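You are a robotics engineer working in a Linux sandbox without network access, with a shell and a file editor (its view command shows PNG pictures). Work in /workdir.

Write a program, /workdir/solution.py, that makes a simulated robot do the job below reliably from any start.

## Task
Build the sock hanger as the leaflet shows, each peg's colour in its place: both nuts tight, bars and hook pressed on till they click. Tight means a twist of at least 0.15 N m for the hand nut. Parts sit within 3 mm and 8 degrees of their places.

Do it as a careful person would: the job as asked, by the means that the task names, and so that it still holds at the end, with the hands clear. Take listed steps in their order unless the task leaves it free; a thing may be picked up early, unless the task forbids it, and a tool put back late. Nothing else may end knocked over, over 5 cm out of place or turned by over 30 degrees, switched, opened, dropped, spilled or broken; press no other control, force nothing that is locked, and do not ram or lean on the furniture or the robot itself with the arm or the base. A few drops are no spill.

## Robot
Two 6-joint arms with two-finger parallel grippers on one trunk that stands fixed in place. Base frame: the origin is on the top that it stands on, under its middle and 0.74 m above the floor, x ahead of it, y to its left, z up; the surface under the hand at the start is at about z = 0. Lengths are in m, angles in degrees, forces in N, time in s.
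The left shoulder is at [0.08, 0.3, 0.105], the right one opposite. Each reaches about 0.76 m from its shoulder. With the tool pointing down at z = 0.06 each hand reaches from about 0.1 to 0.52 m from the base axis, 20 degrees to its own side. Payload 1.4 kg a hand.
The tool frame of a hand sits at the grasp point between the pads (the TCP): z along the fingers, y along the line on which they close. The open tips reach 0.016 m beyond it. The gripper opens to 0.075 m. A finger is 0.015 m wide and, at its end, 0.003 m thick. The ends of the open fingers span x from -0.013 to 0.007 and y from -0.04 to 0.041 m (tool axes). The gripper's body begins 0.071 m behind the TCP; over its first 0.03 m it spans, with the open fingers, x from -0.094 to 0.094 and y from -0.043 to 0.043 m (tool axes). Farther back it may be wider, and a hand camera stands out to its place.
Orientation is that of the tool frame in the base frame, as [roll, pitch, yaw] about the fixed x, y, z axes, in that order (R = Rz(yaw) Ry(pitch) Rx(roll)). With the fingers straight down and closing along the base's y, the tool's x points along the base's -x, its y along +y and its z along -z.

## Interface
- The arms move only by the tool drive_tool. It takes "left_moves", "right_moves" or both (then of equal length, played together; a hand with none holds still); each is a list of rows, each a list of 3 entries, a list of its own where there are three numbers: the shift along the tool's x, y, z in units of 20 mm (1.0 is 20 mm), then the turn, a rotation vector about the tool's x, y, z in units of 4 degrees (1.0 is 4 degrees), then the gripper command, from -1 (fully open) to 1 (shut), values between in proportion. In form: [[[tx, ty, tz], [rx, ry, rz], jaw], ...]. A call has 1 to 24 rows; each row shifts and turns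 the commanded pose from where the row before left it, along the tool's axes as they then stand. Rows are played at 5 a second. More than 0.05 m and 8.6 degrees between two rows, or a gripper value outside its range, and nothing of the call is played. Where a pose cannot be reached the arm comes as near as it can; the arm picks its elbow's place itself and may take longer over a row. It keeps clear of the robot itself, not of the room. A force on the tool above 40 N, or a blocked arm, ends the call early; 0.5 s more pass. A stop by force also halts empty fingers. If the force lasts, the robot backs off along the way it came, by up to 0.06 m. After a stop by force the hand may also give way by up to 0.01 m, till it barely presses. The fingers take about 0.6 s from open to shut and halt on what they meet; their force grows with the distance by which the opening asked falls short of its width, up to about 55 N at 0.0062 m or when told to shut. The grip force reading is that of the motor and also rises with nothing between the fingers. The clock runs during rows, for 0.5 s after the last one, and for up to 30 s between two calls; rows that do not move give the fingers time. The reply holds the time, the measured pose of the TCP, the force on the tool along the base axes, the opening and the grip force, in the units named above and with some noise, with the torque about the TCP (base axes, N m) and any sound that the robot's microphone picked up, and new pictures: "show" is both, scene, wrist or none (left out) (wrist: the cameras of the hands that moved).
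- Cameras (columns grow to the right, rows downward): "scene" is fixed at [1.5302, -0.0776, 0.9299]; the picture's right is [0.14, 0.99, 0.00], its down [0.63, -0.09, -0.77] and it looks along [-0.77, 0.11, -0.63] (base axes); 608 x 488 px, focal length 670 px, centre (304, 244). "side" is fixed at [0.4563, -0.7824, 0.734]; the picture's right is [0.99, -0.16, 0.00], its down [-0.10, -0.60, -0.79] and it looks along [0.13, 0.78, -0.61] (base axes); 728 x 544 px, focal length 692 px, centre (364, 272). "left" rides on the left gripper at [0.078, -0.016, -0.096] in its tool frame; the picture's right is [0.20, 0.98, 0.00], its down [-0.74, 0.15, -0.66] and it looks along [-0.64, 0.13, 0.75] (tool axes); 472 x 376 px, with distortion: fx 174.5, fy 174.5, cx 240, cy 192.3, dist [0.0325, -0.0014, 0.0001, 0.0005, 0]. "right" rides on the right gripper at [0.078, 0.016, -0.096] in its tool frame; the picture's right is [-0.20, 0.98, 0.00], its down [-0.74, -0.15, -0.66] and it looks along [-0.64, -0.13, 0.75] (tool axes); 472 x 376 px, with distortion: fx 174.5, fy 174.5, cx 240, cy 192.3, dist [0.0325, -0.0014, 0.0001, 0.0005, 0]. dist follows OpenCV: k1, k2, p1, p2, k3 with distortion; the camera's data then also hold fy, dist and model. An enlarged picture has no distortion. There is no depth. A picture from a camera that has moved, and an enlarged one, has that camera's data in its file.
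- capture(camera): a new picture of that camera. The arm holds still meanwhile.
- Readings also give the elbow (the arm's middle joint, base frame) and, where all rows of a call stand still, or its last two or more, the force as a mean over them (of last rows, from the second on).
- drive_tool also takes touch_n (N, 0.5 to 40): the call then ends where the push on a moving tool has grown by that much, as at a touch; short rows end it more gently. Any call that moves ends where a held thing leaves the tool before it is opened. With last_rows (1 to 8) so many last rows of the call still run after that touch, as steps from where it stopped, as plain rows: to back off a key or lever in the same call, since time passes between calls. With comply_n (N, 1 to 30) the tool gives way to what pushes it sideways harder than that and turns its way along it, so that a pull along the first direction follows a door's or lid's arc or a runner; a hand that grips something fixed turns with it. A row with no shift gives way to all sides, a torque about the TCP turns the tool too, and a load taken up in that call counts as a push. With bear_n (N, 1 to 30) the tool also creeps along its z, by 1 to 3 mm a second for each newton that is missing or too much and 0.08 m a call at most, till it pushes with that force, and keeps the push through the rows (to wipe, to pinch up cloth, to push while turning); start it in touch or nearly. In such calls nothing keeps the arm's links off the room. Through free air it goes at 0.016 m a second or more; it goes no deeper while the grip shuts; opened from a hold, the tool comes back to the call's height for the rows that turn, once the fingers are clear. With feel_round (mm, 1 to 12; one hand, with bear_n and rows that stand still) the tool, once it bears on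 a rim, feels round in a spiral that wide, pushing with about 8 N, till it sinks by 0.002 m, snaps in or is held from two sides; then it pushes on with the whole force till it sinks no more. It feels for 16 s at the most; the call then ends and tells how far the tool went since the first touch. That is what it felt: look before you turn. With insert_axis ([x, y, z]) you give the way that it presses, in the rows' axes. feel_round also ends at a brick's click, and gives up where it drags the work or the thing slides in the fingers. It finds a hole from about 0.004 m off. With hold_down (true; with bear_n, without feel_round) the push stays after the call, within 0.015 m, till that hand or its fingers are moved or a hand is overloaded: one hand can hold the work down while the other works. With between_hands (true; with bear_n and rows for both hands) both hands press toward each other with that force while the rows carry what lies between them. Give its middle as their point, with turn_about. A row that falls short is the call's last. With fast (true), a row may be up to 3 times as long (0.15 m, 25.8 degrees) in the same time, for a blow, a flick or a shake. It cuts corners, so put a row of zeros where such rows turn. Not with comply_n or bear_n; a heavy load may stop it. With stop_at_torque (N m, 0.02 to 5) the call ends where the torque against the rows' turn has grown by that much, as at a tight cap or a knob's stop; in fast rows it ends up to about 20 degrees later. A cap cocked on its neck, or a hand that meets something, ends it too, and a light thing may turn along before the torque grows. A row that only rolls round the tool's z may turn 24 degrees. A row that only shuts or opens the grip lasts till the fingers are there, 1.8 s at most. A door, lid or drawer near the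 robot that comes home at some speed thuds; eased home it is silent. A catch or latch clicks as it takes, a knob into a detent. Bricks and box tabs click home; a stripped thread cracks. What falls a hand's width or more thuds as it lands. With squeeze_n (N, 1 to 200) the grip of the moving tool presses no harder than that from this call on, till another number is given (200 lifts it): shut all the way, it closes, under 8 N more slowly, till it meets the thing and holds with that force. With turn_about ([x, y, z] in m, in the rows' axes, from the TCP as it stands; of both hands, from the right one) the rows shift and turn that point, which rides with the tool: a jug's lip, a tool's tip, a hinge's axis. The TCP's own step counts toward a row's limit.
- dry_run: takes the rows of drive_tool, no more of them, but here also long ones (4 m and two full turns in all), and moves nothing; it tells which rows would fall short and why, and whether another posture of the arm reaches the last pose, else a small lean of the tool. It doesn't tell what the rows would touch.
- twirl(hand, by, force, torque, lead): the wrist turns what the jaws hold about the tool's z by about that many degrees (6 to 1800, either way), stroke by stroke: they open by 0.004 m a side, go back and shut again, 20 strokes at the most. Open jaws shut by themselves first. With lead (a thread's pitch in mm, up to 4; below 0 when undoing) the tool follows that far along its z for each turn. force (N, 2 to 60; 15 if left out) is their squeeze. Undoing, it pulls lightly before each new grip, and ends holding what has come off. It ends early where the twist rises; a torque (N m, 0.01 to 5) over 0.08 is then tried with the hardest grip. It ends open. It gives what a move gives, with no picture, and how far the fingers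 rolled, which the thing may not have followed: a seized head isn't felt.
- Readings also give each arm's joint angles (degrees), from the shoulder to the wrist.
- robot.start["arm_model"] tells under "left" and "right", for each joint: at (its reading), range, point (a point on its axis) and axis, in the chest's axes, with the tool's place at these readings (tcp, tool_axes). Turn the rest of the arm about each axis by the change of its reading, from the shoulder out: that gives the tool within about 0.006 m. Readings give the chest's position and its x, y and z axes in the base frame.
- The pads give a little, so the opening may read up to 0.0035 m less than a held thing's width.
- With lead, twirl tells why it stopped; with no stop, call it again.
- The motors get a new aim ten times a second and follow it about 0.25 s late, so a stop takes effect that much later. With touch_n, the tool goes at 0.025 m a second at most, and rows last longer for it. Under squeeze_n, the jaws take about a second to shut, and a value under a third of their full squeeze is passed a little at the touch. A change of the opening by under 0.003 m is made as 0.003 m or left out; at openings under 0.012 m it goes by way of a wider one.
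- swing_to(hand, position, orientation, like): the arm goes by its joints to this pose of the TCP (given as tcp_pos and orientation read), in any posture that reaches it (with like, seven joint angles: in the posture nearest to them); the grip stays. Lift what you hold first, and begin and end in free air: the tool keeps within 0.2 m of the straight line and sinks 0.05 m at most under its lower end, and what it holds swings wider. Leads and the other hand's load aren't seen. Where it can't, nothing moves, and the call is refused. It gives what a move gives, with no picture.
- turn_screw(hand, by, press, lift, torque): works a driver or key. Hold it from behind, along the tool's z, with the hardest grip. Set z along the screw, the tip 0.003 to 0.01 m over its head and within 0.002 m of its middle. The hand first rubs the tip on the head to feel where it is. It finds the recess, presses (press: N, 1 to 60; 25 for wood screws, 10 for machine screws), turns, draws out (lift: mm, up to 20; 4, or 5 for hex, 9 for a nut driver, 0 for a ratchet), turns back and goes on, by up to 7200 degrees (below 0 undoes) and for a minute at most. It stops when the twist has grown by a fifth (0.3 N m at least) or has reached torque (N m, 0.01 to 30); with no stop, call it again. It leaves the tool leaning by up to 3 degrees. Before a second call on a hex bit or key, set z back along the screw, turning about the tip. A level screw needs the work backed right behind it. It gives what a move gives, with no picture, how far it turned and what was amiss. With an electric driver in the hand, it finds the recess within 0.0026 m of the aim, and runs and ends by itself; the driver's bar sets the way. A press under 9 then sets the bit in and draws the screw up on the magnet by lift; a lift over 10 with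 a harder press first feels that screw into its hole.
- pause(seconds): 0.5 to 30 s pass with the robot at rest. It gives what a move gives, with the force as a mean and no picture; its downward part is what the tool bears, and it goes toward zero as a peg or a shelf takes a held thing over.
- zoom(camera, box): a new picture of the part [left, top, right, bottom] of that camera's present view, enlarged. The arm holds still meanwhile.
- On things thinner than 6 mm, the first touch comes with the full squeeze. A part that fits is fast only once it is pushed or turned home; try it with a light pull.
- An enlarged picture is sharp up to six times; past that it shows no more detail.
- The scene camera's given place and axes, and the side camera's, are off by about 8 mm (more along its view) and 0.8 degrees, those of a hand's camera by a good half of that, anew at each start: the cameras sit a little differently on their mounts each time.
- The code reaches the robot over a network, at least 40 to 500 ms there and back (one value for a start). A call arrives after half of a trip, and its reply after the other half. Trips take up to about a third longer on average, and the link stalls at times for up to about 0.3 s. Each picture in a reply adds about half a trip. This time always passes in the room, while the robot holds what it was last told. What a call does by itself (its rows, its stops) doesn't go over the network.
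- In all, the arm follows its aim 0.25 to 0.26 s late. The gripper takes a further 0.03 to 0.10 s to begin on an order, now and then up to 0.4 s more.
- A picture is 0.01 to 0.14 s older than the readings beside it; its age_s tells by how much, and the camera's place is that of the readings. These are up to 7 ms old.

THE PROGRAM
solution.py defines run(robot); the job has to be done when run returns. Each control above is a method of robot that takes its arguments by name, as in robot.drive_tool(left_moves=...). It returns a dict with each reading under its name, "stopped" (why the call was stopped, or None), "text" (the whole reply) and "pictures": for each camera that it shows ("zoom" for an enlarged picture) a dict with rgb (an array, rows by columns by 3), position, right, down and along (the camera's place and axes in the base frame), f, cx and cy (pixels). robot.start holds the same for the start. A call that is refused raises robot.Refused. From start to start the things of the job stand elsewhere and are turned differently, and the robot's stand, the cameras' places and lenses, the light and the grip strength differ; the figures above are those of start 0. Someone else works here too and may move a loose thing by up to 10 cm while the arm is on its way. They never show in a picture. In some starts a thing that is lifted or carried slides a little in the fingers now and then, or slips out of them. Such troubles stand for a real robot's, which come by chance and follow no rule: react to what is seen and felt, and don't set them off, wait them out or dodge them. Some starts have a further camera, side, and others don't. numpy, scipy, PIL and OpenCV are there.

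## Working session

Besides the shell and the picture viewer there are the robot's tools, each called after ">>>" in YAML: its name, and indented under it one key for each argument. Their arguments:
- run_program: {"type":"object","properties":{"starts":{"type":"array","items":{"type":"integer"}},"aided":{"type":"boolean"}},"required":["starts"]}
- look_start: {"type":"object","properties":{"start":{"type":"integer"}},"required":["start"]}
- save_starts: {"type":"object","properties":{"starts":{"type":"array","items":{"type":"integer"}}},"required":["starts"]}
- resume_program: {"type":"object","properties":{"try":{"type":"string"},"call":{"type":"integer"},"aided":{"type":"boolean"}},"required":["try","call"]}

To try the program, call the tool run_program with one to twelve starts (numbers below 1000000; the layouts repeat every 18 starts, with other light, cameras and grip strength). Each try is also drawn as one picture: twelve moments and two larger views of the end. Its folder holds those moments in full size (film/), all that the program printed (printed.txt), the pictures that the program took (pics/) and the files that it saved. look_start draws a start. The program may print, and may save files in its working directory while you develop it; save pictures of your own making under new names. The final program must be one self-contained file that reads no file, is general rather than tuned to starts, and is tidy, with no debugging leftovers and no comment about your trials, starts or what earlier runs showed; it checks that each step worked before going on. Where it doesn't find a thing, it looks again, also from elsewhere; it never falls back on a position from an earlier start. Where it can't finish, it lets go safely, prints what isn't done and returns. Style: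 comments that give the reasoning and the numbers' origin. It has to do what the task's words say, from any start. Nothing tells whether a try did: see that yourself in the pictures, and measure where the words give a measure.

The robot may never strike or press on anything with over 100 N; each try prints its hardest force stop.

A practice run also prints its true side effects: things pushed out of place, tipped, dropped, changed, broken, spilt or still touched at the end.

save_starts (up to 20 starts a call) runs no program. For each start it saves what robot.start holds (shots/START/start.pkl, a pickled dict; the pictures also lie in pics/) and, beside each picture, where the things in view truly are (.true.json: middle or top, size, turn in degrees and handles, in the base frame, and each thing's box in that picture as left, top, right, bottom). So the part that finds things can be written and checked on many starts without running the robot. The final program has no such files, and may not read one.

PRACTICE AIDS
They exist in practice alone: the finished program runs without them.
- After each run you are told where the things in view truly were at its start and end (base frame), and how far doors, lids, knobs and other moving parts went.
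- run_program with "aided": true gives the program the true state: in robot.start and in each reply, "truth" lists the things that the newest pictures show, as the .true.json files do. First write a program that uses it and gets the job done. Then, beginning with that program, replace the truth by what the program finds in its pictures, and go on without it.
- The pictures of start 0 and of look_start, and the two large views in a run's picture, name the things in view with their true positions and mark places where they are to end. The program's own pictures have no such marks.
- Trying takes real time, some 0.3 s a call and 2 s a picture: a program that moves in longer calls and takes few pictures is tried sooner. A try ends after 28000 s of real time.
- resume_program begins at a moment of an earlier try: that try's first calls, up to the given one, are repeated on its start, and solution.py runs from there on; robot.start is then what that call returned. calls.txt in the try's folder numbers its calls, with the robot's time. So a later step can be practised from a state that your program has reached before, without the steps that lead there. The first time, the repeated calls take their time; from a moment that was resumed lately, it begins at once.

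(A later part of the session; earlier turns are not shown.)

View /workdir/runs/001_start0/pics/001_zoom.png

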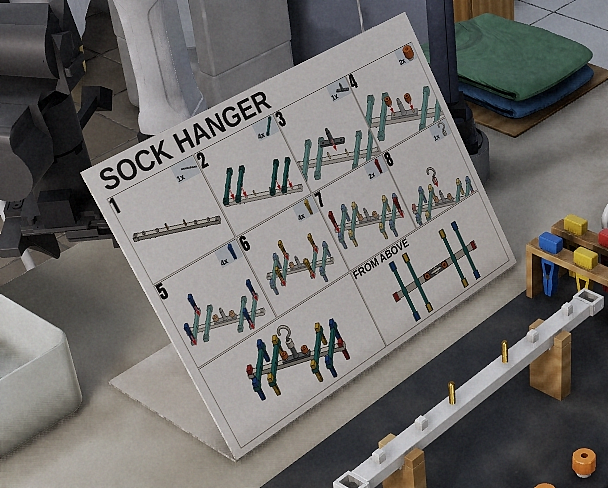

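View /workdir/runs/001_start0/pics/002_zoom.png

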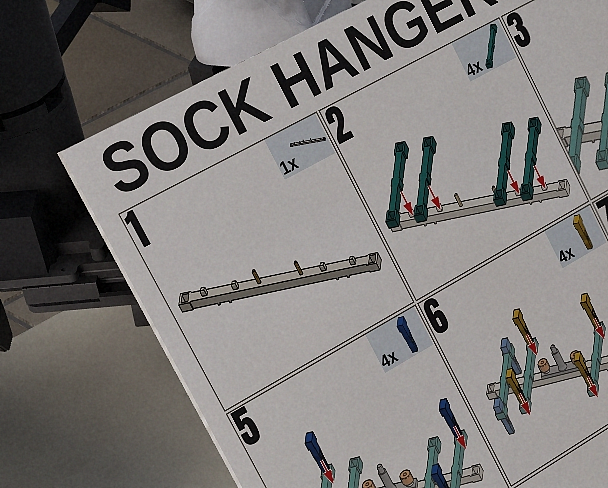

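View /workdir/runs/001_start0/pics/003_zoom.png

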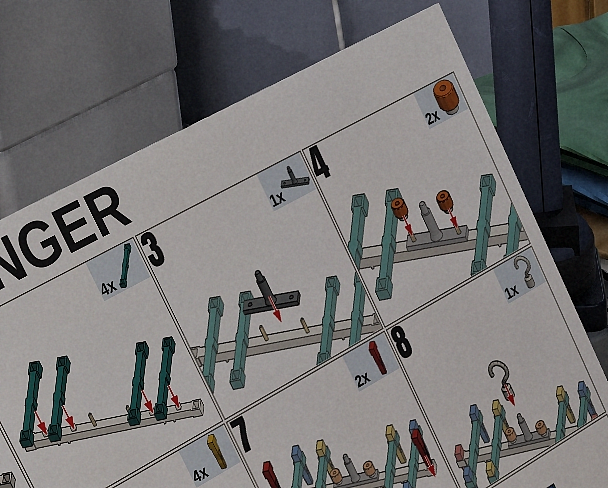

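View /workdir/runs/001_start0/pics/004_zoom.png

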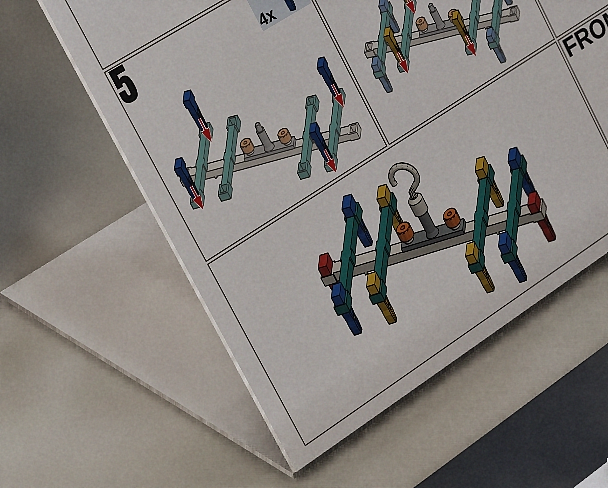

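View /workdir/runs/001_start0/pics/005_zoom.png

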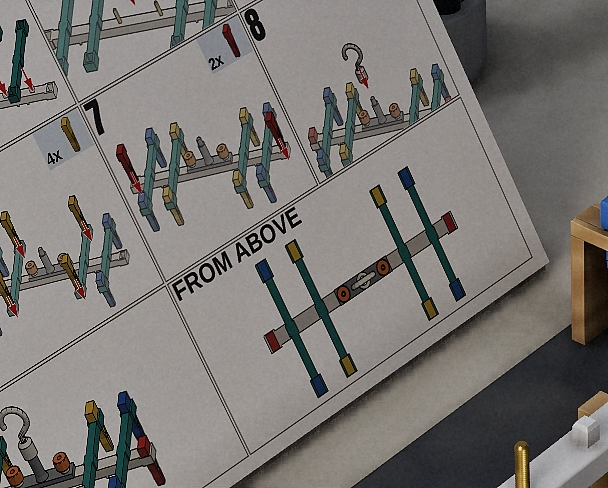

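View /workdir/runs/001_start0/pics/006_zoom.png

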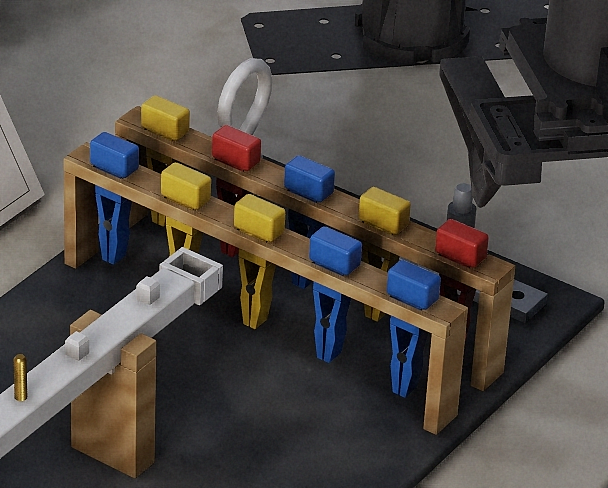

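View /workdir/runs/001_start0/pics/007_zoom.png

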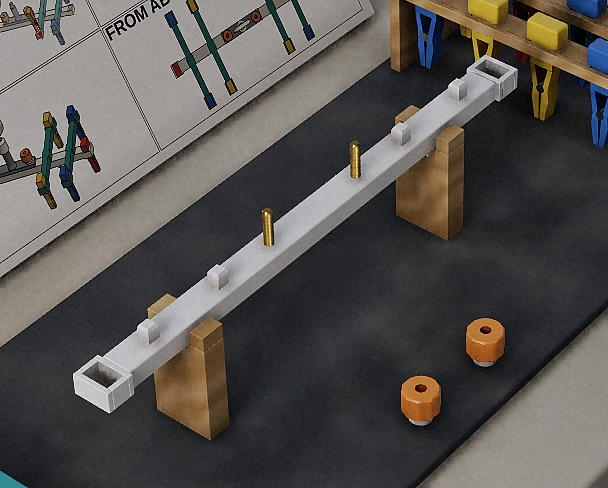

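View /workdir/runs/001_start0/pics/008_zoom.png

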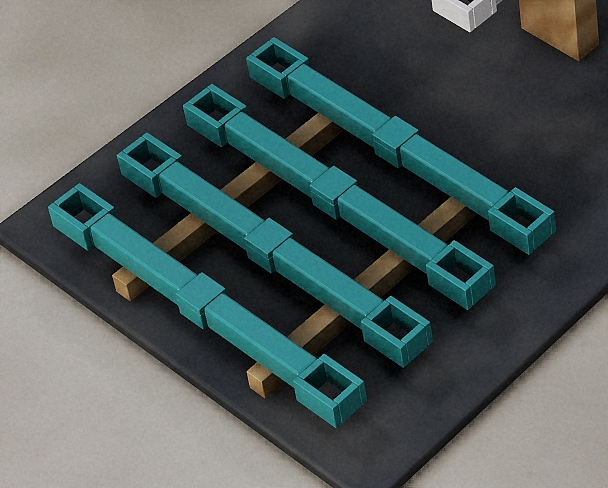

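View /workdir/runs/001_start0/pics/009_zoom.png

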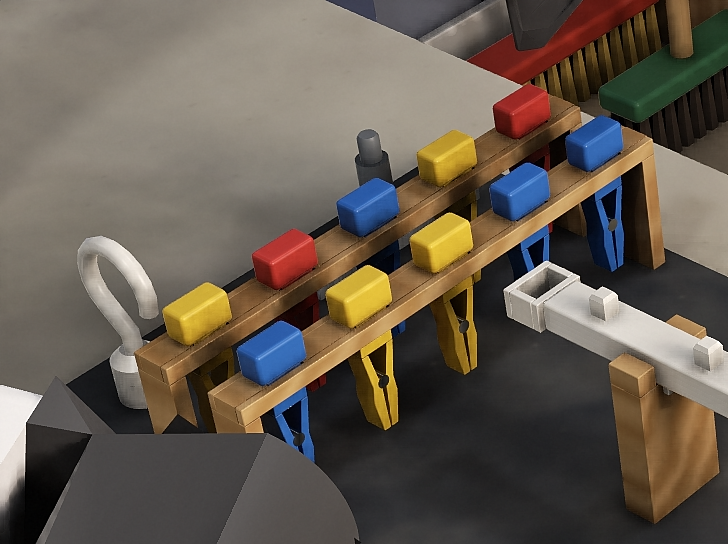

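View /workdir/runs/001_start0/pics/010_zoom.png

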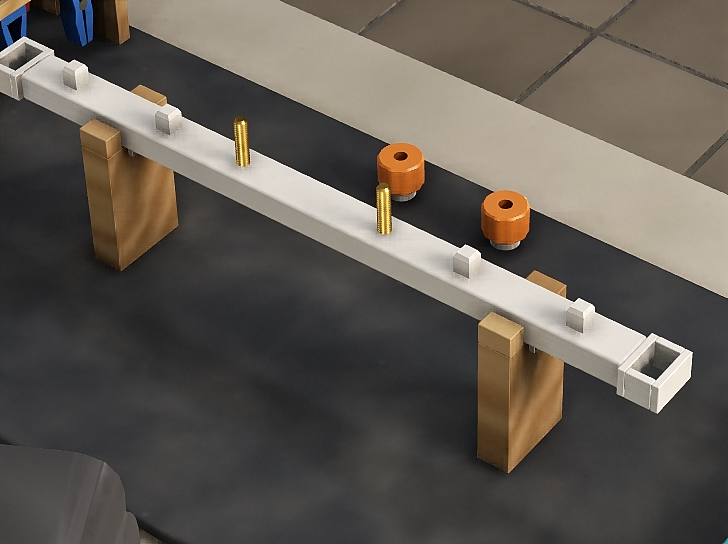

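View /workdir/runs/001_start0/pics/011_zoom.png

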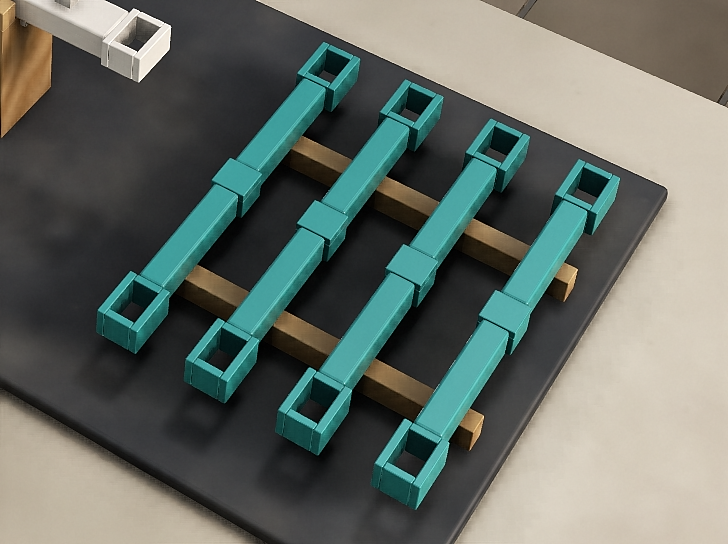

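```bash
cd /workdir; mkdir -p dev view; cat > dev/montage.py << 'EOF'
import sys, cv2, numpy as np
def montage(files, out, cols=3, scale=1.0, labels=None):
    ims=[cv2.imread(f) if isinstance(f,str) else f for f in files]
    h=max(i.shape[0] for i in ims); w=max(i.shape[1] for i in ims)
    rows=(len(ims)+cols-1)//cols
    M=np.zeros((rows*h,cols*w,3),np.uint8)
    for k,i in enumerate(ims):
        i=i.copy()
        lab = labels[k] if labels else (files[k].split('/')[-1] if isinstance(files[k],str) else str(k))
        cv2.putText(i,lab,(4,14),cv2.FONT_HERSHEY_SIMPLEX,0.5,(0,255,255),1,cv2.LINE_AA)
        M[(k//cols)*h:(k//cols)*h+i.shape[0],(k%cols)*w:(k%cols)*w+i.shape[1]]=i
    if scale!=1: M=cv2.resize(M,None,fx=scale,fy=scale,interpolation=cv2.INTER_AREA if scale<1 else cv2.INTER_CUBIC)
    cv2.imwrite(out,M)
if __name__=='__main__':
    montage(sys.argv[4:],sys.argv[1],int(sys.argv[2]),float(sys.argv[3]))
EOF
python3 - << 'EOF'
import sys; sys.path.insert(0,'dev')
from montage import montage
montage([f'shots/{i}/pics/000_scene.png' for i in range(0,9)],'view/a.png',3,1,[str(i) for i in range(9)])
montage([f'shots/{i}/pics/000_scene.png' for i in range(9,18)],'view/b.png',3,1,[str(i) for i in range(9,18)])
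import pickle, json
for i in range(18):
    s=pickle.load(open(f'shots/{i}/start.pkl','rb'))
    print(i, list(s['pictures']), s['left_tcp_pos'], s['right_tcp_pos'], s['chest position'], s['pictures']['scene']['position'], s['pictures']['scene']['f'], s['pictures']['scene']['rgb'].shape, s['pictures']['left']['rgb'].shape, s['pictures']['left']['f'], s['pictures'].get('side',{}).get('position'))
    t=json.load(open(f'shots/{i}/pics/000_scene.true.json'))['things']
    print('   ', [(x['name'][-4:],x['centre'],x['yaw']) for x in t if x['name']!='hanging peg'], sum(x['name']=='hanging peg' for x in t))
EOF
```

```text
0 ['scene', 'right', 'left', 'side'] [0.3945, 0.2942, 0.1283] [0.2937, -0.3738, 0.1289] [-0.0001, 0.0002, 0.1052] [ 1.5302 -0.0776  0.9299] 670.4 (488, 608, 3) (376, 472, 3) 174.5 [ 0.4563 -0.7824  0.734 ]
    [('post', [0.318, 0.269, 0.038], -135.0), (' bar', [0.761, -0.252, 0.027], 135.0), (' bar', [0.732, -0.223, 0.027], 135.0), (' bar', [0.703, -0.194, 0.027], 135.0), (' bar', [0.674, -0.165, 0.027], 135.0), (' nut', [0.608, 0.042, 0.019], 135.0)] 10
1 ['scene', 'right', 'left', 'side'] [0.3981, 0.2943, 0.1252] [0.2943, -0.3735, 0.13] [-0.0001, 0.0, 0.1049] [1.0837 0.0837 0.9443] 569.9 (488, 608, 3) (376, 472, 3) 174.5 [1.7536 0.2156 1.3178]
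    [('post', [0.318, 0.269, 0.038], -135.0), (' bar', [0.761, -0.252, 0.027], 135.0), (' bar', [0.732, -0.223, 0.027], 135.0), (' bar', [0.703, -0.194, 0.027], 135.0), (' bar', [0.674, -0.165, 0.027], 135.0), (' nut', [0.608, 0.042, 0.019], 135.0)] 10
2 ['scene', 'right', 'left', 'side'] [0.3988, 0.2949, 0.1206] [0.2939, -0.3748, 0.1255] [-0.0, -0.0, 0.1051] [ 1.5847 -0.0931  0.8797] 670.4 (488, 608, 3) (376, 472, 3) 174.5 [ 1.0201 -0.6283  0.7003]
    [('post', [0.318, 0.269, 0.038], -135.0), (' bar', [0.761, -0.252, 0.027], 135.0), (' bar', [0.732, -0.223, 0.027], 135.0), (' bar', [0.703, -0.194, 0.027], 135.0), (' bar', [0.674, -0.165, 0.027], 135.0), (' nut', [0.608, 0.042, 0.019], 135.0)] 10
3 ['scene', 'right', 'left', 'side'] [0.3949, 0.2951, 0.1287] [0.2943, -0.375, 0.1288] [0.0001, -0.0001, 0.1051] [ 1.2046 -0.282   0.71  ] 535.7 (488, 608, 3) (376, 472, 3) 174.5 [ 1.7997 -0.4913  1.1155]
    [('post', [0.318, 0.269, 0.038], -135.0), (' bar', [0.761, -0.252, 0.027], 135.0), (' bar', [0.732, -0.223, 0.027], 135.0), (' bar', [0.703, -0.194, 0.027], 135.0), (' bar', [0.674, -0.165, 0.027], 135.0), (' nut', [0.608, 0.042, 0.019], 135.0)] 10
4 ['scene', 'right', 'left', 'side'] [0.3982, 0.2949, 0.1264] [0.2936, -0.3748, 0.1274] [0.0, 0.0, 0.105] [ 1.511  -0.0165  0.9628] 670.4 (488, 608, 3) (376, 472, 3) 174.5 [ 1.0166 -0.5437  0.7639]
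    [('post', [0.318, 0.269, 0.038], -135.0), (' bar', [0.761, -0.252, 0.027], 135.0), (' bar', [0.732, -0.223, 0.027], 135.0), (' bar', [0.703, -0.194, 0.027], 135.0), (' bar', [0.674, -0.165, 0.027], 135.0), (' nut', [0.608, 0.042, 0.019], 135.0)] 10
5 ['scene', 'right', 'left', 'side'] [0.399, 0.2948, 0.115] [0.2878, -0.3725, 0.1275] [0.0, 0.0, 0.105] [ 1.1141 -0.136   0.8888] 536.0 (488, 608, 3) (376, 472, 3) 174.5 [ 0.3842 -0.6618  0.8896]
    [('post', [0.318, 0.269, 0.038], -135.0), (' bar', [0.761, -0.252, 0.027], 135.0), (' bar', [0.732, -0.223, 0.027], 135.0), (' bar', [0.703, -0.194, 0.027], 135.0), (' bar', [0.674, -0.165, 0.027], 135.0), (' nut', [0.608, 0.042, 0.019], 135.0)] 10
6 ['scene', 'right', 'left', 'side'] [0.3924, 0.2945, 0.1218] [0.3802, -0.4084, 0.1261] [0.0001, 0.0001, 0.105] [ 1.1779 -0.1099  0.8056] 536.1 (488, 608, 3) (376, 472, 3) 174.5 [ 1.7429 -0.1872  1.2926]
    [('post', [0.318, 0.269, 0.038], -135.0), (' bar', [0.761, -0.252, 0.027], 135.0), (' bar', [0.732, -0.223, 0.027], 135.0), (' bar', [0.703, -0.194, 0.027], 135.0), (' bar', [0.674, -0.165, 0.027], 135.0), (' nut', [0.608, 0.042, 0.019], 135.0)] 10
7 ['scene', 'right', 'left', 'side'] [0.3985, 0.295, 0.115] [0.2932, -0.3729, 0.1274] [-0.0001, -0.0, 0.105] [ 1.2527 -0.1671  0.6921] 542.7 (488, 608, 3) (376, 472, 3) 174.5 [ 1.8843 -0.2801  1.0802]
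    [('post', [0.318, 0.269, 0.038], -135.0), (' bar', [0.761, -0.252, 0.027], 135.0), (' bar', [0.732, -0.223, 0.027], 135.0), (' bar', [0.703, -0.194, 0.027], 135.0), (' bar', [0.674, -0.165, 0.027], 135.0), (' nut', [0.608, 0.042, 0.019], 135.0)] 10
8 ['scene', 'right', 'left', 'side'] [0.3995, 0.2948, 0.1224] [0.2945, -0.3776, 0.1265] [-0.0001, 0.0002, 0.1051] [ 1.5052 -0.3816  0.8875] 670.4 (488, 608, 3) (376, 472, 3) 174.5 [ 0.2688 -0.6711  0.8366]
    [('post', [0.318, 0.269, 0.038], -135.0), (' bar', [0.761, -0.252, 0.027], 135.0), (' bar', [0.732, -0.223, 0.027], 135.0), (' bar', [0.703, -0.194, 0.027], 135.0), (' bar', [0.674, -0.165, 0.027], 135.0), (' nut', [0.608, 0.042, 0.019], 135.0)] 10
9 ['scene', 'right', 'left', 'side'] [0.3983, 0.2947, 0.1197] [0.2391, -0.4604, 0.1256] [-0.0001, 0.0002, 0.1049] [ 1.4375 -0.5117  0.9222] 670.4 (488, 608, 3) (376, 472, 3) 174.5 [ 2.127  -0.8203  1.4114]
    [('post', [0.319, 0.269, 0.038], -135.0), (' bar', [0.761, -0.252, 0.027], 135.0), (' bar', [0.732, -0.223, 0.027], 135.0), (' bar', [0.703, -0.194, 0.027], 135.0), (' bar', [0.674, -0.165, 0.027], 135.0), (' nut', [0.608, 0.043, 0.019], 135.0)] 10
10 ['scene', 'right', 'left', 'side'] [0.3985, 0.2952, 0.1132] [0.3734, -0.4054, 0.1326] [0.0001, 0.0001, 0.105] [ 1.1686 -0.1227  0.7957] 520.4 (488, 608, 3) (376, 472, 3) 174.5 [ 1.5212 -0.1767  1.4924]
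    [('post', [0.318, 0.269, 0.038], -135.0), (' bar', [0.761, -0.252, 0.027], 135.0), (' bar', [0.732, -0.223, 0.027], 135.0), (' bar', [0.703, -0.194, 0.027], 135.0), (' bar', [0.674, -0.165, 0.027], 135.0), (' nut', [0.608, 0.042, 0.019], 135.0)] 10
11 ['scene', 'right', 'left', 'side'] [0.398, 0.2954, 0.1169] [0.302, -0.5293, 0.1236] [0.0, 0.0002, 0.105] [ 1.0855 -0.1596  0.9042] 514.9 (488, 608, 3) (376, 472, 3) 174.5 [ 1.9127 -0.279   1.0347]
    [('post', [0.318, 0.269, 0.038], -135.0), (' bar', [0.761, -0.252, 0.027], 135.0), (' bar', [0.732, -0.223, 0.027], 135.0), (' bar', [0.703, -0.194, 0.027], 135.0), (' bar', [0.674, -0.165, 0.027], 135.0), (' nut', [0.608, 0.042, 0.019], 135.0)] 10
12 ['scene', 'right', 'left', 'side'] [0.3971, 0.2944, 0.1223] [0.2922, -0.3752, 0.128] [-0.0001, 0.0, 0.105] [ 1.273  -0.0619  0.6899] 558.2 (488, 608, 3) (376, 472, 3) 174.5 [ 1.8771 -0.0852  1.1374]
    [('post', [0.318, 0.269, 0.038], -135.0), (' bar', [0.761, -0.252, 0.027], 135.0), (' bar', [0.732, -0.223, 0.027], 135.0), (' bar', [0.703, -0.194, 0.027], 135.0), (' bar', [0.674, -0.165, 0.027], 135.0), (' nut', [0.608, 0.042, 0.019], 135.0)] 10
13 ['scene', 'right', 'left', 'side'] [0.3936, 0.2943, 0.1241] [0.2933, -0.377, 0.1294] [-0.0, 0.0001, 0.105] [ 1.2254 -0.2834  0.6835] 537.3 (488, 608, 3) (376, 472, 3) 174.5 [ 1.8362 -0.4921  1.0653]
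    [('post', [0.318, 0.269, 0.038], -135.0), (' bar', [0.761, -0.252, 0.027], 135.0), (' bar', [0.732, -0.223, 0.027], 135.0), (' bar', [0.703, -0.194, 0.027], 135.0), (' bar', [0.674, -0.165, 0.027], 135.0), (' nut', [0.608, 0.042, 0.019], 135.0)] 10
14 ['scene', 'right', 'left', 'side'] [0.3992, 0.2948, 0.113] [0.2939, -0.3736, 0.1255] [0.0, -0.0, 0.1049] [ 1.2586 -0.2142  0.7088] 568.5 (488, 608, 3) (376, 472, 3) 174.5 [-0.2827  0.1485  0.7092]
    [('post', [0.318, 0.269, 0.038], -135.0), (' bar', [0.761, -0.252, 0.027], 135.0), (' bar', [0.732, -0.223, 0.027], 135.0), (' bar', [0.703, -0.194, 0.027], 135.0), (' bar', [0.674, -0.165, 0.027], 135.0), (' nut', [0.608, 0.042, 0.019], 135.0)] 10
15 ['scene', 'right', 'left', 'side'] [0.398, 0.295, 0.1258] [0.2937, -0.3782, 0.1273] [0.0, 0.0, 0.1049] [ 1.1812 -0.1554  0.8054] 537.5 (488, 608, 3) (376, 472, 3) 174.5 [ 1.7493 -0.2583  1.2839]
    [('post', [0.318, 0.269, 0.038], -135.0), (' bar', [0.761, -0.252, 0.027], 135.0), (' bar', [0.732, -0.223, 0.027], 135.0), (' bar', [0.703, -0.194, 0.027], 135.0), (' bar', [0.674, -0.165, 0.027], 135.0), (' nut', [0.608, 0.042, 0.019], 135.0)] 10
16 ['scene', 'right', 'left', 'side'] [0.3991, 0.294, 0.1143] [0.2936, -0.378, 0.1272] [-0.0, -0.0001, 0.1051] [ 1.2043 -0.1495  0.81  ] 564.1 (488, 608, 3) (376, 472, 3) 174.5 [ 0.3891 -0.6359  0.929 ]
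    [('post', [0.318, 0.269, 0.038], -135.0), (' bar', [0.761, -0.252, 0.027], 135.0), (' bar', [0.732, -0.223, 0.027], 135.0), (' bar', [0.703, -0.194, 0.027], 135.0), (' bar', [0.674, -0.165, 0.027], 135.0), (' nut', [0.608, 0.042, 0.019], 135.0)] 10
17 ['scene', 'right', 'left', 'side'] [0.398, 0.2956, 0.1162] [0.301, -0.5302, 0.1233] [-0.0001, 0.0001, 0.1051] [ 1.1635 -0.3822  0.7572] 542.0 (488, 608, 3) (376, 472, 3) 174.5 [ 1.8175 -0.6732  1.0202]
    [('post', [0.318, 0.269, 0.038], -135.0), (' bar', [0.761, -0.252, 0.027], 135.0), (' bar', [0.732, -0.223, 0.027], 135.0), (' bar', [0.703, -0.194, 0.027], 135.0), (' bar', [0.674, -0.165, 0.027], 135.0), (' nut', [0.608, 0.042, 0.019], 135.0)] 10
```

View /workdir/view/a.png

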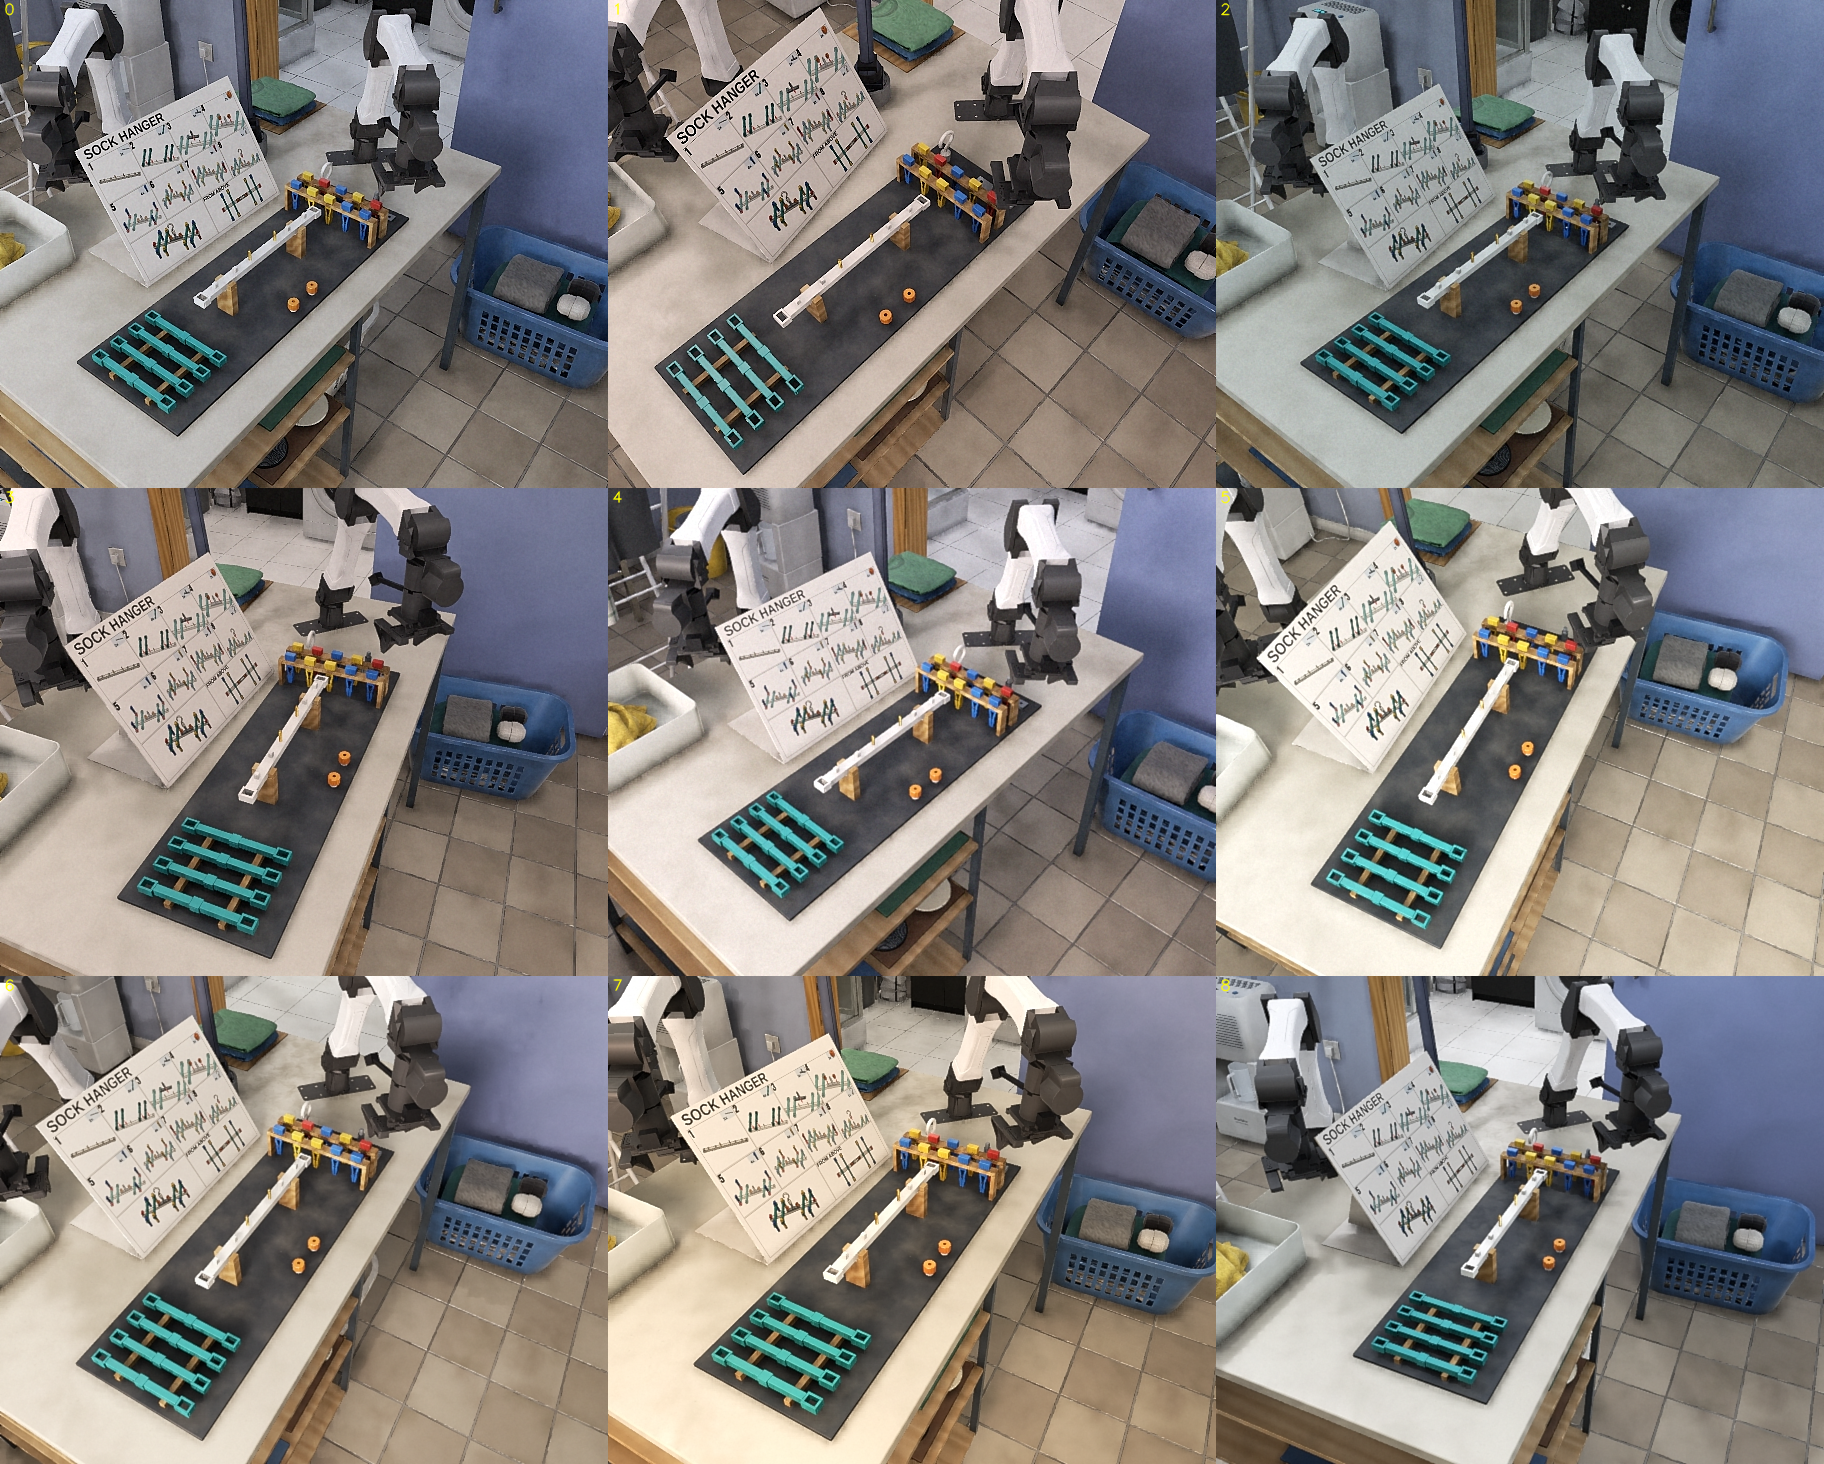

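View /workdir/view/b.png

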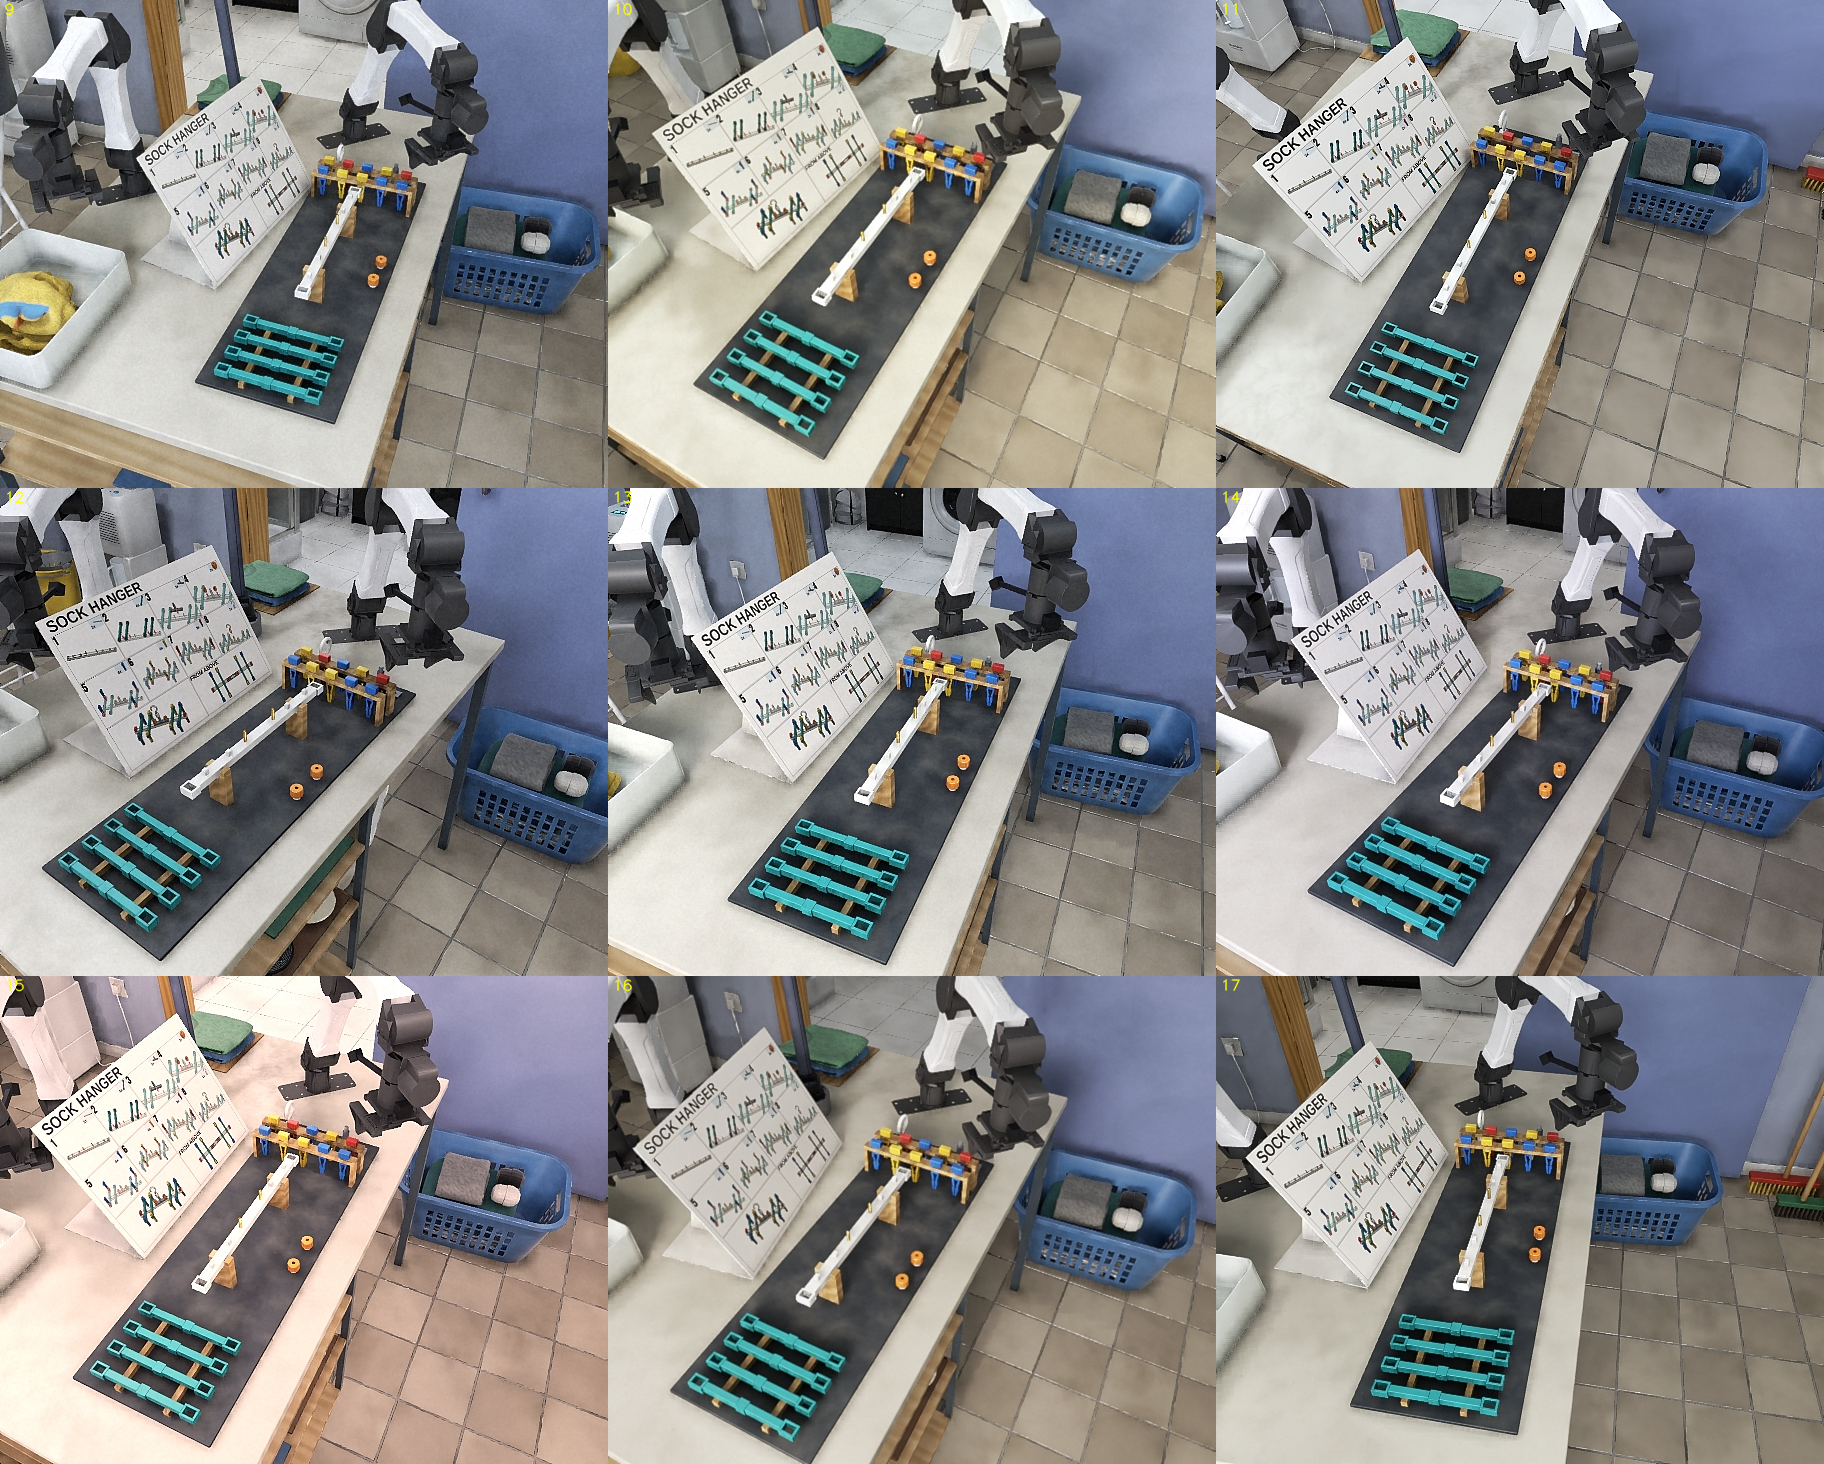

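```bash
cd /workdir; python3 - << 'EOF'
import json,glob,pickle
names={}
for f in sorted(glob.glob('shots/*/pics/*.true.json')):
    for t in json.load(open(f))['things']:
        names.setdefault((t['name'],tuple(round(c,2) for c in t['centre'])),(f,t))
for k,v in names.items():
    if k[0] not in ('hanging peg','cross bar'): print(v)
for i in (0,1,9,11):
    s=pickle.load(open(f'shots/{i}/start.pkl','rb'))
    print(s.keys())
    print({k:v for k,v in s['pictures']['left'].items() if k!='rgb'})
    print(s['arm_model']['right'])
EOF
which gcc g++ cc; python3 -c "import numba" ; python3 -c "import mujoco"; python3 -c "import matplotlib; print(matplotlib.__version__)"; pip list 2>/dev/null | head -40
```

```text
('shots/0/pics/000_left.true.json', {'name': 'hanger post', 'centre': [0.318, 0.269, 0.038], 'size': [0.1, 0.022, 0.059], 'yaw': -135.0, 'tilt': 0, 'foot_top_z': [0.008, 0.067], 'box': [204, -1, 271, 96]})
('shots/0/pics/000_left.true.json', {'name': 'hand nut', 'centre': [0.608, 0.042, 0.019], 'size': [0.022, 0.022, 0.022], 'yaw': 135.0, 'tilt': 0, 'foot_top_z': [0.008, 0.03], 'box': [62, 199, 83, 214]})
dict_keys(['stopped', 'text', 'time', 'left_tcp_pos', 'left_orientation', 'left_wrist_force', 'left_wrist_torque', 'left_grip_width', 'left_grasp_force', 'left_joint angles', 'left_elbow', 'right_tcp_pos', 'right_orientation', 'right_wrist_force', 'right_wrist_torque', 'right_grip_width', 'right_grasp_force', 'right_joint angles', 'right_elbow', 'chest position', 'chest axes', 'pictures', 'arm_model'])
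{'position': array([0.3183, 0.2787, 0.2266]), 'right': array([-0.2037,  0.9791, -0.0059]), 'down': array([0.7527, 0.1605, 0.6384]), 'along': array([ 0.626 ,  0.1256, -0.7697]), 'f': 174.5, 'cx': 240.0, 'cy': 192.3, 'fy': 174.5, 'dist': array([ 0.0325, -0.0014,  0.0001,  0.0005,  0.    ]), 'model': 'radial', 'age_s': 0.021}
{'at': [-15.27, 3.16, 0.0, 100.45, 76.22, 89.38, -15.23], 'range': [[-148.0, 173.0], [-88.0, 118.0], [0.0, 0.0], [2.0, 175.0], [-88.0, 88.0], [2.0, 178.0], [-118.0, 118.0]], 'point': [[0.06, -0.3, -0.0409], [0.0793, -0.3052, 0.0], [0.0793, -0.3052, 0.0], [0.0933, -0.3091, 0.2636], [0.3367, -0.3755, 0.2643], [0.375, -0.386, 0.1904], [0.3371, -0.3752, 0.155]], 'axis': [[0.0, 0.0, 1.0], [0.2633, 0.9647, 0.0], [0.0, 0.0, 0.0], [0.2633, 0.9647, 0.0], [0.2633, 0.9647, 0.0], [-0.9647, 0.2633, -0.0029], [0.0056, 0.0096, -0.9999]], 'slides': [False, False, False, False, False, False, False], 'tcp': [0.2938, -0.3739, 0.0238], 'tool_axes': [[-1.0, 0.0007, -0.0056], [0.0006, 1.0, 0.0096], [0.0056, 0.0096, -0.9999]]}
dict_keys(['stopped', 'text', 'time', 'left_tcp_pos', 'left_orientation', 'left_wrist_force', 'left_wrist_torque', 'left_grip_width', 'left_grasp_force', 'left_joint angles', 'left_elbow', 'right_tcp_pos', 'right_orientation', 'right_wrist_force', 'right_wrist_torque', 'right_grip_width', 'right_grasp_force', 'right_joint angles', 'right_elbow', 'chest position', 'chest axes', 'pictures', 'arm_model'])
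{'position': array([0.3214, 0.2794, 0.2225]), 'right': array([-0.2068,  0.9784, -0.0089]), 'down': array([0.7435, 0.1631, 0.6484]), 'along': array([ 0.6358,  0.1275, -0.7613]), 'f': 174.5, 'cx': 240.0, 'cy': 192.3, 'fy': 174.5, 'dist': array([ 0.0325, -0.0014,  0.0001,  0.0005,  0.    ]), 'model': 'radial', 'age_s': 0.046}
{'at': [-15.33, 4.62, 0.0, 98.88, 77.81, 89.2, -14.94], 'range': [[-148.0, 173.0], [-88.0, 118.0], [0.0, 0.0], [2.0, 175.0], [-88.0, 88.0], [2.0, 178.0], [-118.0, 118.0]], 'point': [[0.06, -0.3, -0.0409], [0.0793, -0.3053, 0.0], [0.0793, -0.3053, 0.0], [0.0998, -0.3109, 0.2632], [0.3431, -0.3776, 0.2643], [0.3795, -0.3876, 0.1894], [0.3408, -0.3764, 0.1551]], 'axis': [[0.0, 0.0, 1.0], [0.2643, 0.9644, 0.0], [0.0, 0.0, 0.0], [0.2643, 0.9644, 0.0], [0.2643, 0.9644, 0.0], [-0.9642, 0.2643, 0.0229], [-0.0184, 0.0196, -0.9996]], 'slides': [False, False, False, False, False, False, False], 'tcp': [0.2944, -0.3736, 0.0249], 'tool_axes': [[-0.9998, 0.0068, 0.0185], [0.0071, 0.9998, 0.0195], [-0.0184, 0.0196, -0.9996]]}
dict_keys(['stopped', 'text', 'time', 'left_tcp_pos', 'left_orientation', 'left_wrist_force', 'left_wrist_torque', 'left_grip_width', 'left_grasp_force', 'left_joint angles', 'left_elbow', 'right_tcp_pos', 'right_orientation', 'right_wrist_force', 'right_wrist_torque', 'right_grip_width', 'right_grasp_force', 'right_joint angles', 'right_elbow', 'chest position', 'chest axes', 'pictures', 'arm_model'])
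{'position': array([0.3214, 0.2791, 0.2168]), 'right': array([-0.2038,  0.979 , -0.0092]), 'down': array([0.7414, 0.1604, 0.6516]), 'along': array([ 0.6394,  0.126 , -0.7585]), 'f': 174.5, 'cx': 240.0, 'cy': 192.3, 'fy': 174.5, 'dist': array([ 0.0325, -0.0014,  0.0001,  0.0005,  0.    ]), 'model': 'radial', 'age_s': 0.017}
{'at': [-36.12, 1.01, 0.0, 103.43, 76.01, 89.44, -35.75], 'range': [[-148.0, 173.0], [-88.0, 118.0], [0.0, 0.0], [2.0, 175.0], [-88.0, 88.0], [2.0, 178.0], [-118.0, 118.0]], 'point': [[0.06, -0.3, -0.0409], [0.0762, -0.3118, 0.0], [0.0762, -0.3118, 0.0], [0.0799, -0.3145, 0.264], [0.2837, -0.4632, 0.261], [0.3151, -0.4862, 0.1867], [0.2832, -0.4624, 0.1517]], 'axis': [[0.0, 0.0, 1.0], [0.5895, 0.8077, 0.0], [0.0, 0.0, 0.0], [0.5895, 0.8077, 0.0], [0.5895, 0.8077, 0.0], [-0.8077, 0.5895, 0.0079], [-0.0006, 0.0125, -0.9999]], 'slides': [False, False, False, False, False, False, False], 'tcp': [0.2391, -0.4605, 0.0207], 'tool_axes': [[-1.0, 0.0065, 0.0007], [0.0065, 0.9999, 0.0125], [-0.0006, 0.0125, -0.9999]]}
dict_keys(['stopped', 'text', 'time', 'left_tcp_pos', 'left_orientation', 'left_wrist_force', 'left_wrist_torque', 'left_grip_width', 'left_grasp_force', 'left_joint angles', 'left_elbow', 'right_tcp_pos', 'right_orientation', 'right_wrist_force', 'right_wrist_torque', 'right_grip_width', 'right_grasp_force', 'right_joint angles', 'right_elbow', 'chest position', 'chest axes', 'pictures', 'arm_model'])
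{'position': array([0.3213, 0.2795, 0.2142]), 'right': array([-0.2063,  0.9784, -0.0085]), 'down': array([0.743 , 0.1624, 0.6493]), 'along': array([ 0.6367,  0.1276, -0.7606]), 'f': 174.5, 'cx': 240.0, 'cy': 192.3, 'fy': 174.5, 'dist': array([ 0.0325, -0.0014,  0.0001,  0.0005,  0.    ]), 'model': 'radial', 'age_s': 0.04}
{'at': [-38.43, 21.49, 0.0, 79.4, 79.64, 90.63, -38.25], 'range': [[-148.0, 173.0], [-88.0, 118.0], [0.0, 0.0], [2.0, 175.0], [-88.0, 88.0], [2.0, 178.0], [-118.0, 118.0]], 'point': [[0.06, -0.3, -0.0409], [0.0757, -0.3124, 0.0], [0.0757, -0.3124, 0.0], [0.1514, -0.3725, 0.2457], [0.3488, -0.5291, 0.2583], [0.3792, -0.5533, 0.184], [0.3477, -0.5288, 0.149]], 'axis': [[0.0, 0.0, 1.0], [0.6216, 0.7833, 0.0], [0.0, 0.0, 0.0], [0.6216, 0.7833, 0.0], [0.6216, 0.7833, 0.0], [-0.7833, 0.6216, 0.0092], [-0.014, -0.0029, -0.9999]], 'slides': [False, False, False, False, False, False, False], 'tcp': [0.3019, -0.5291, 0.0187], 'tool_axes': [[-0.9999, 0.0032, 0.014], [0.0031, 1.0, -0.0029], [-0.014, -0.0029, -0.9999]]}which: no gcc in (/usr/local/sbin:/usr/local/bin:/usr/sbin:/usr/bin:/sbin:/bin)
which: no g++ in (/usr/local/sbin:/usr/local/bin:/usr/sbin:/usr/bin:/sbin:/bin)
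which: no cc in (/usr/local/sbin:/usr/local/bin:/usr/sbin:/usr/bin:/sbin:/bin)
Traceback (most recent call last):
  File "<string>", line 1, in <module>
    import numba
ModuleNotFoundError: No module named 'numba'
Traceback (most recent call last):
  File "<string>", line 1, in <module>
    import matplotlib; print(matplotlib.__version__)
    ^^^^^^^^^^^^^^^^^
ModuleNotFoundError: No module named 'matplotlib'
```

>>> save_starts:
  starts: [18,19,20,21,100,1001,20002,300003,777777,54321]

```text
shots/18: start.pkl, pics/000_scene.true.json, pics/000_right.true.json, pics/000_left.true.json, pics/000_side.true.json
shots/19: start.pkl, pics/000_scene.true.json, pics/000_right.true.json, pics/000_left.true.json, pics/000_side.true.json
shots/20: start.pkl, pics/000_scene.true.json, pics/000_right.true.json, pics/000_left.true.json, pics/000_side.true.json
start 21: the simulator could not run this start; take another
shots/100: start.pkl, pics/000_scene.true.json, pics/000_right.true.json, pics/000_left.true.json, pics/000_side.true.json
start 1001: the simulator could not run this start; take another
shots/20002: start.pkl, pics/000_scene.true.json, pics/000_right.true.json, pics/000_left.true.json, pics/000_side.true.json
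shots/300003: start.pkl, pics/000_scene.true.json, pics/000_right.true.json, pics/000_left.true.json, pics/000_side.true.json
shots/777777: start.pkl, pics/000_scene.true.json, pics/000_right.true.json, pics/000_left.true.json, pics/000_side.true.json
shots/54321: start.pkl, pics/000_scene.true.json, pics/000_right.true.json, pics/000_left.true.json, pics/000_side.true.json
```

```bash
cd /workdir
python3 - << 'EOF'
import sys; sys.path.insert(0,'dev')
from montage import montage
montage([f'shots/{i}/pics/000_side.png' for i in (2,5,8,14)],'view/a.png',2,1,['2','5','8','14'])
EOF
```

```text
(no output)
```

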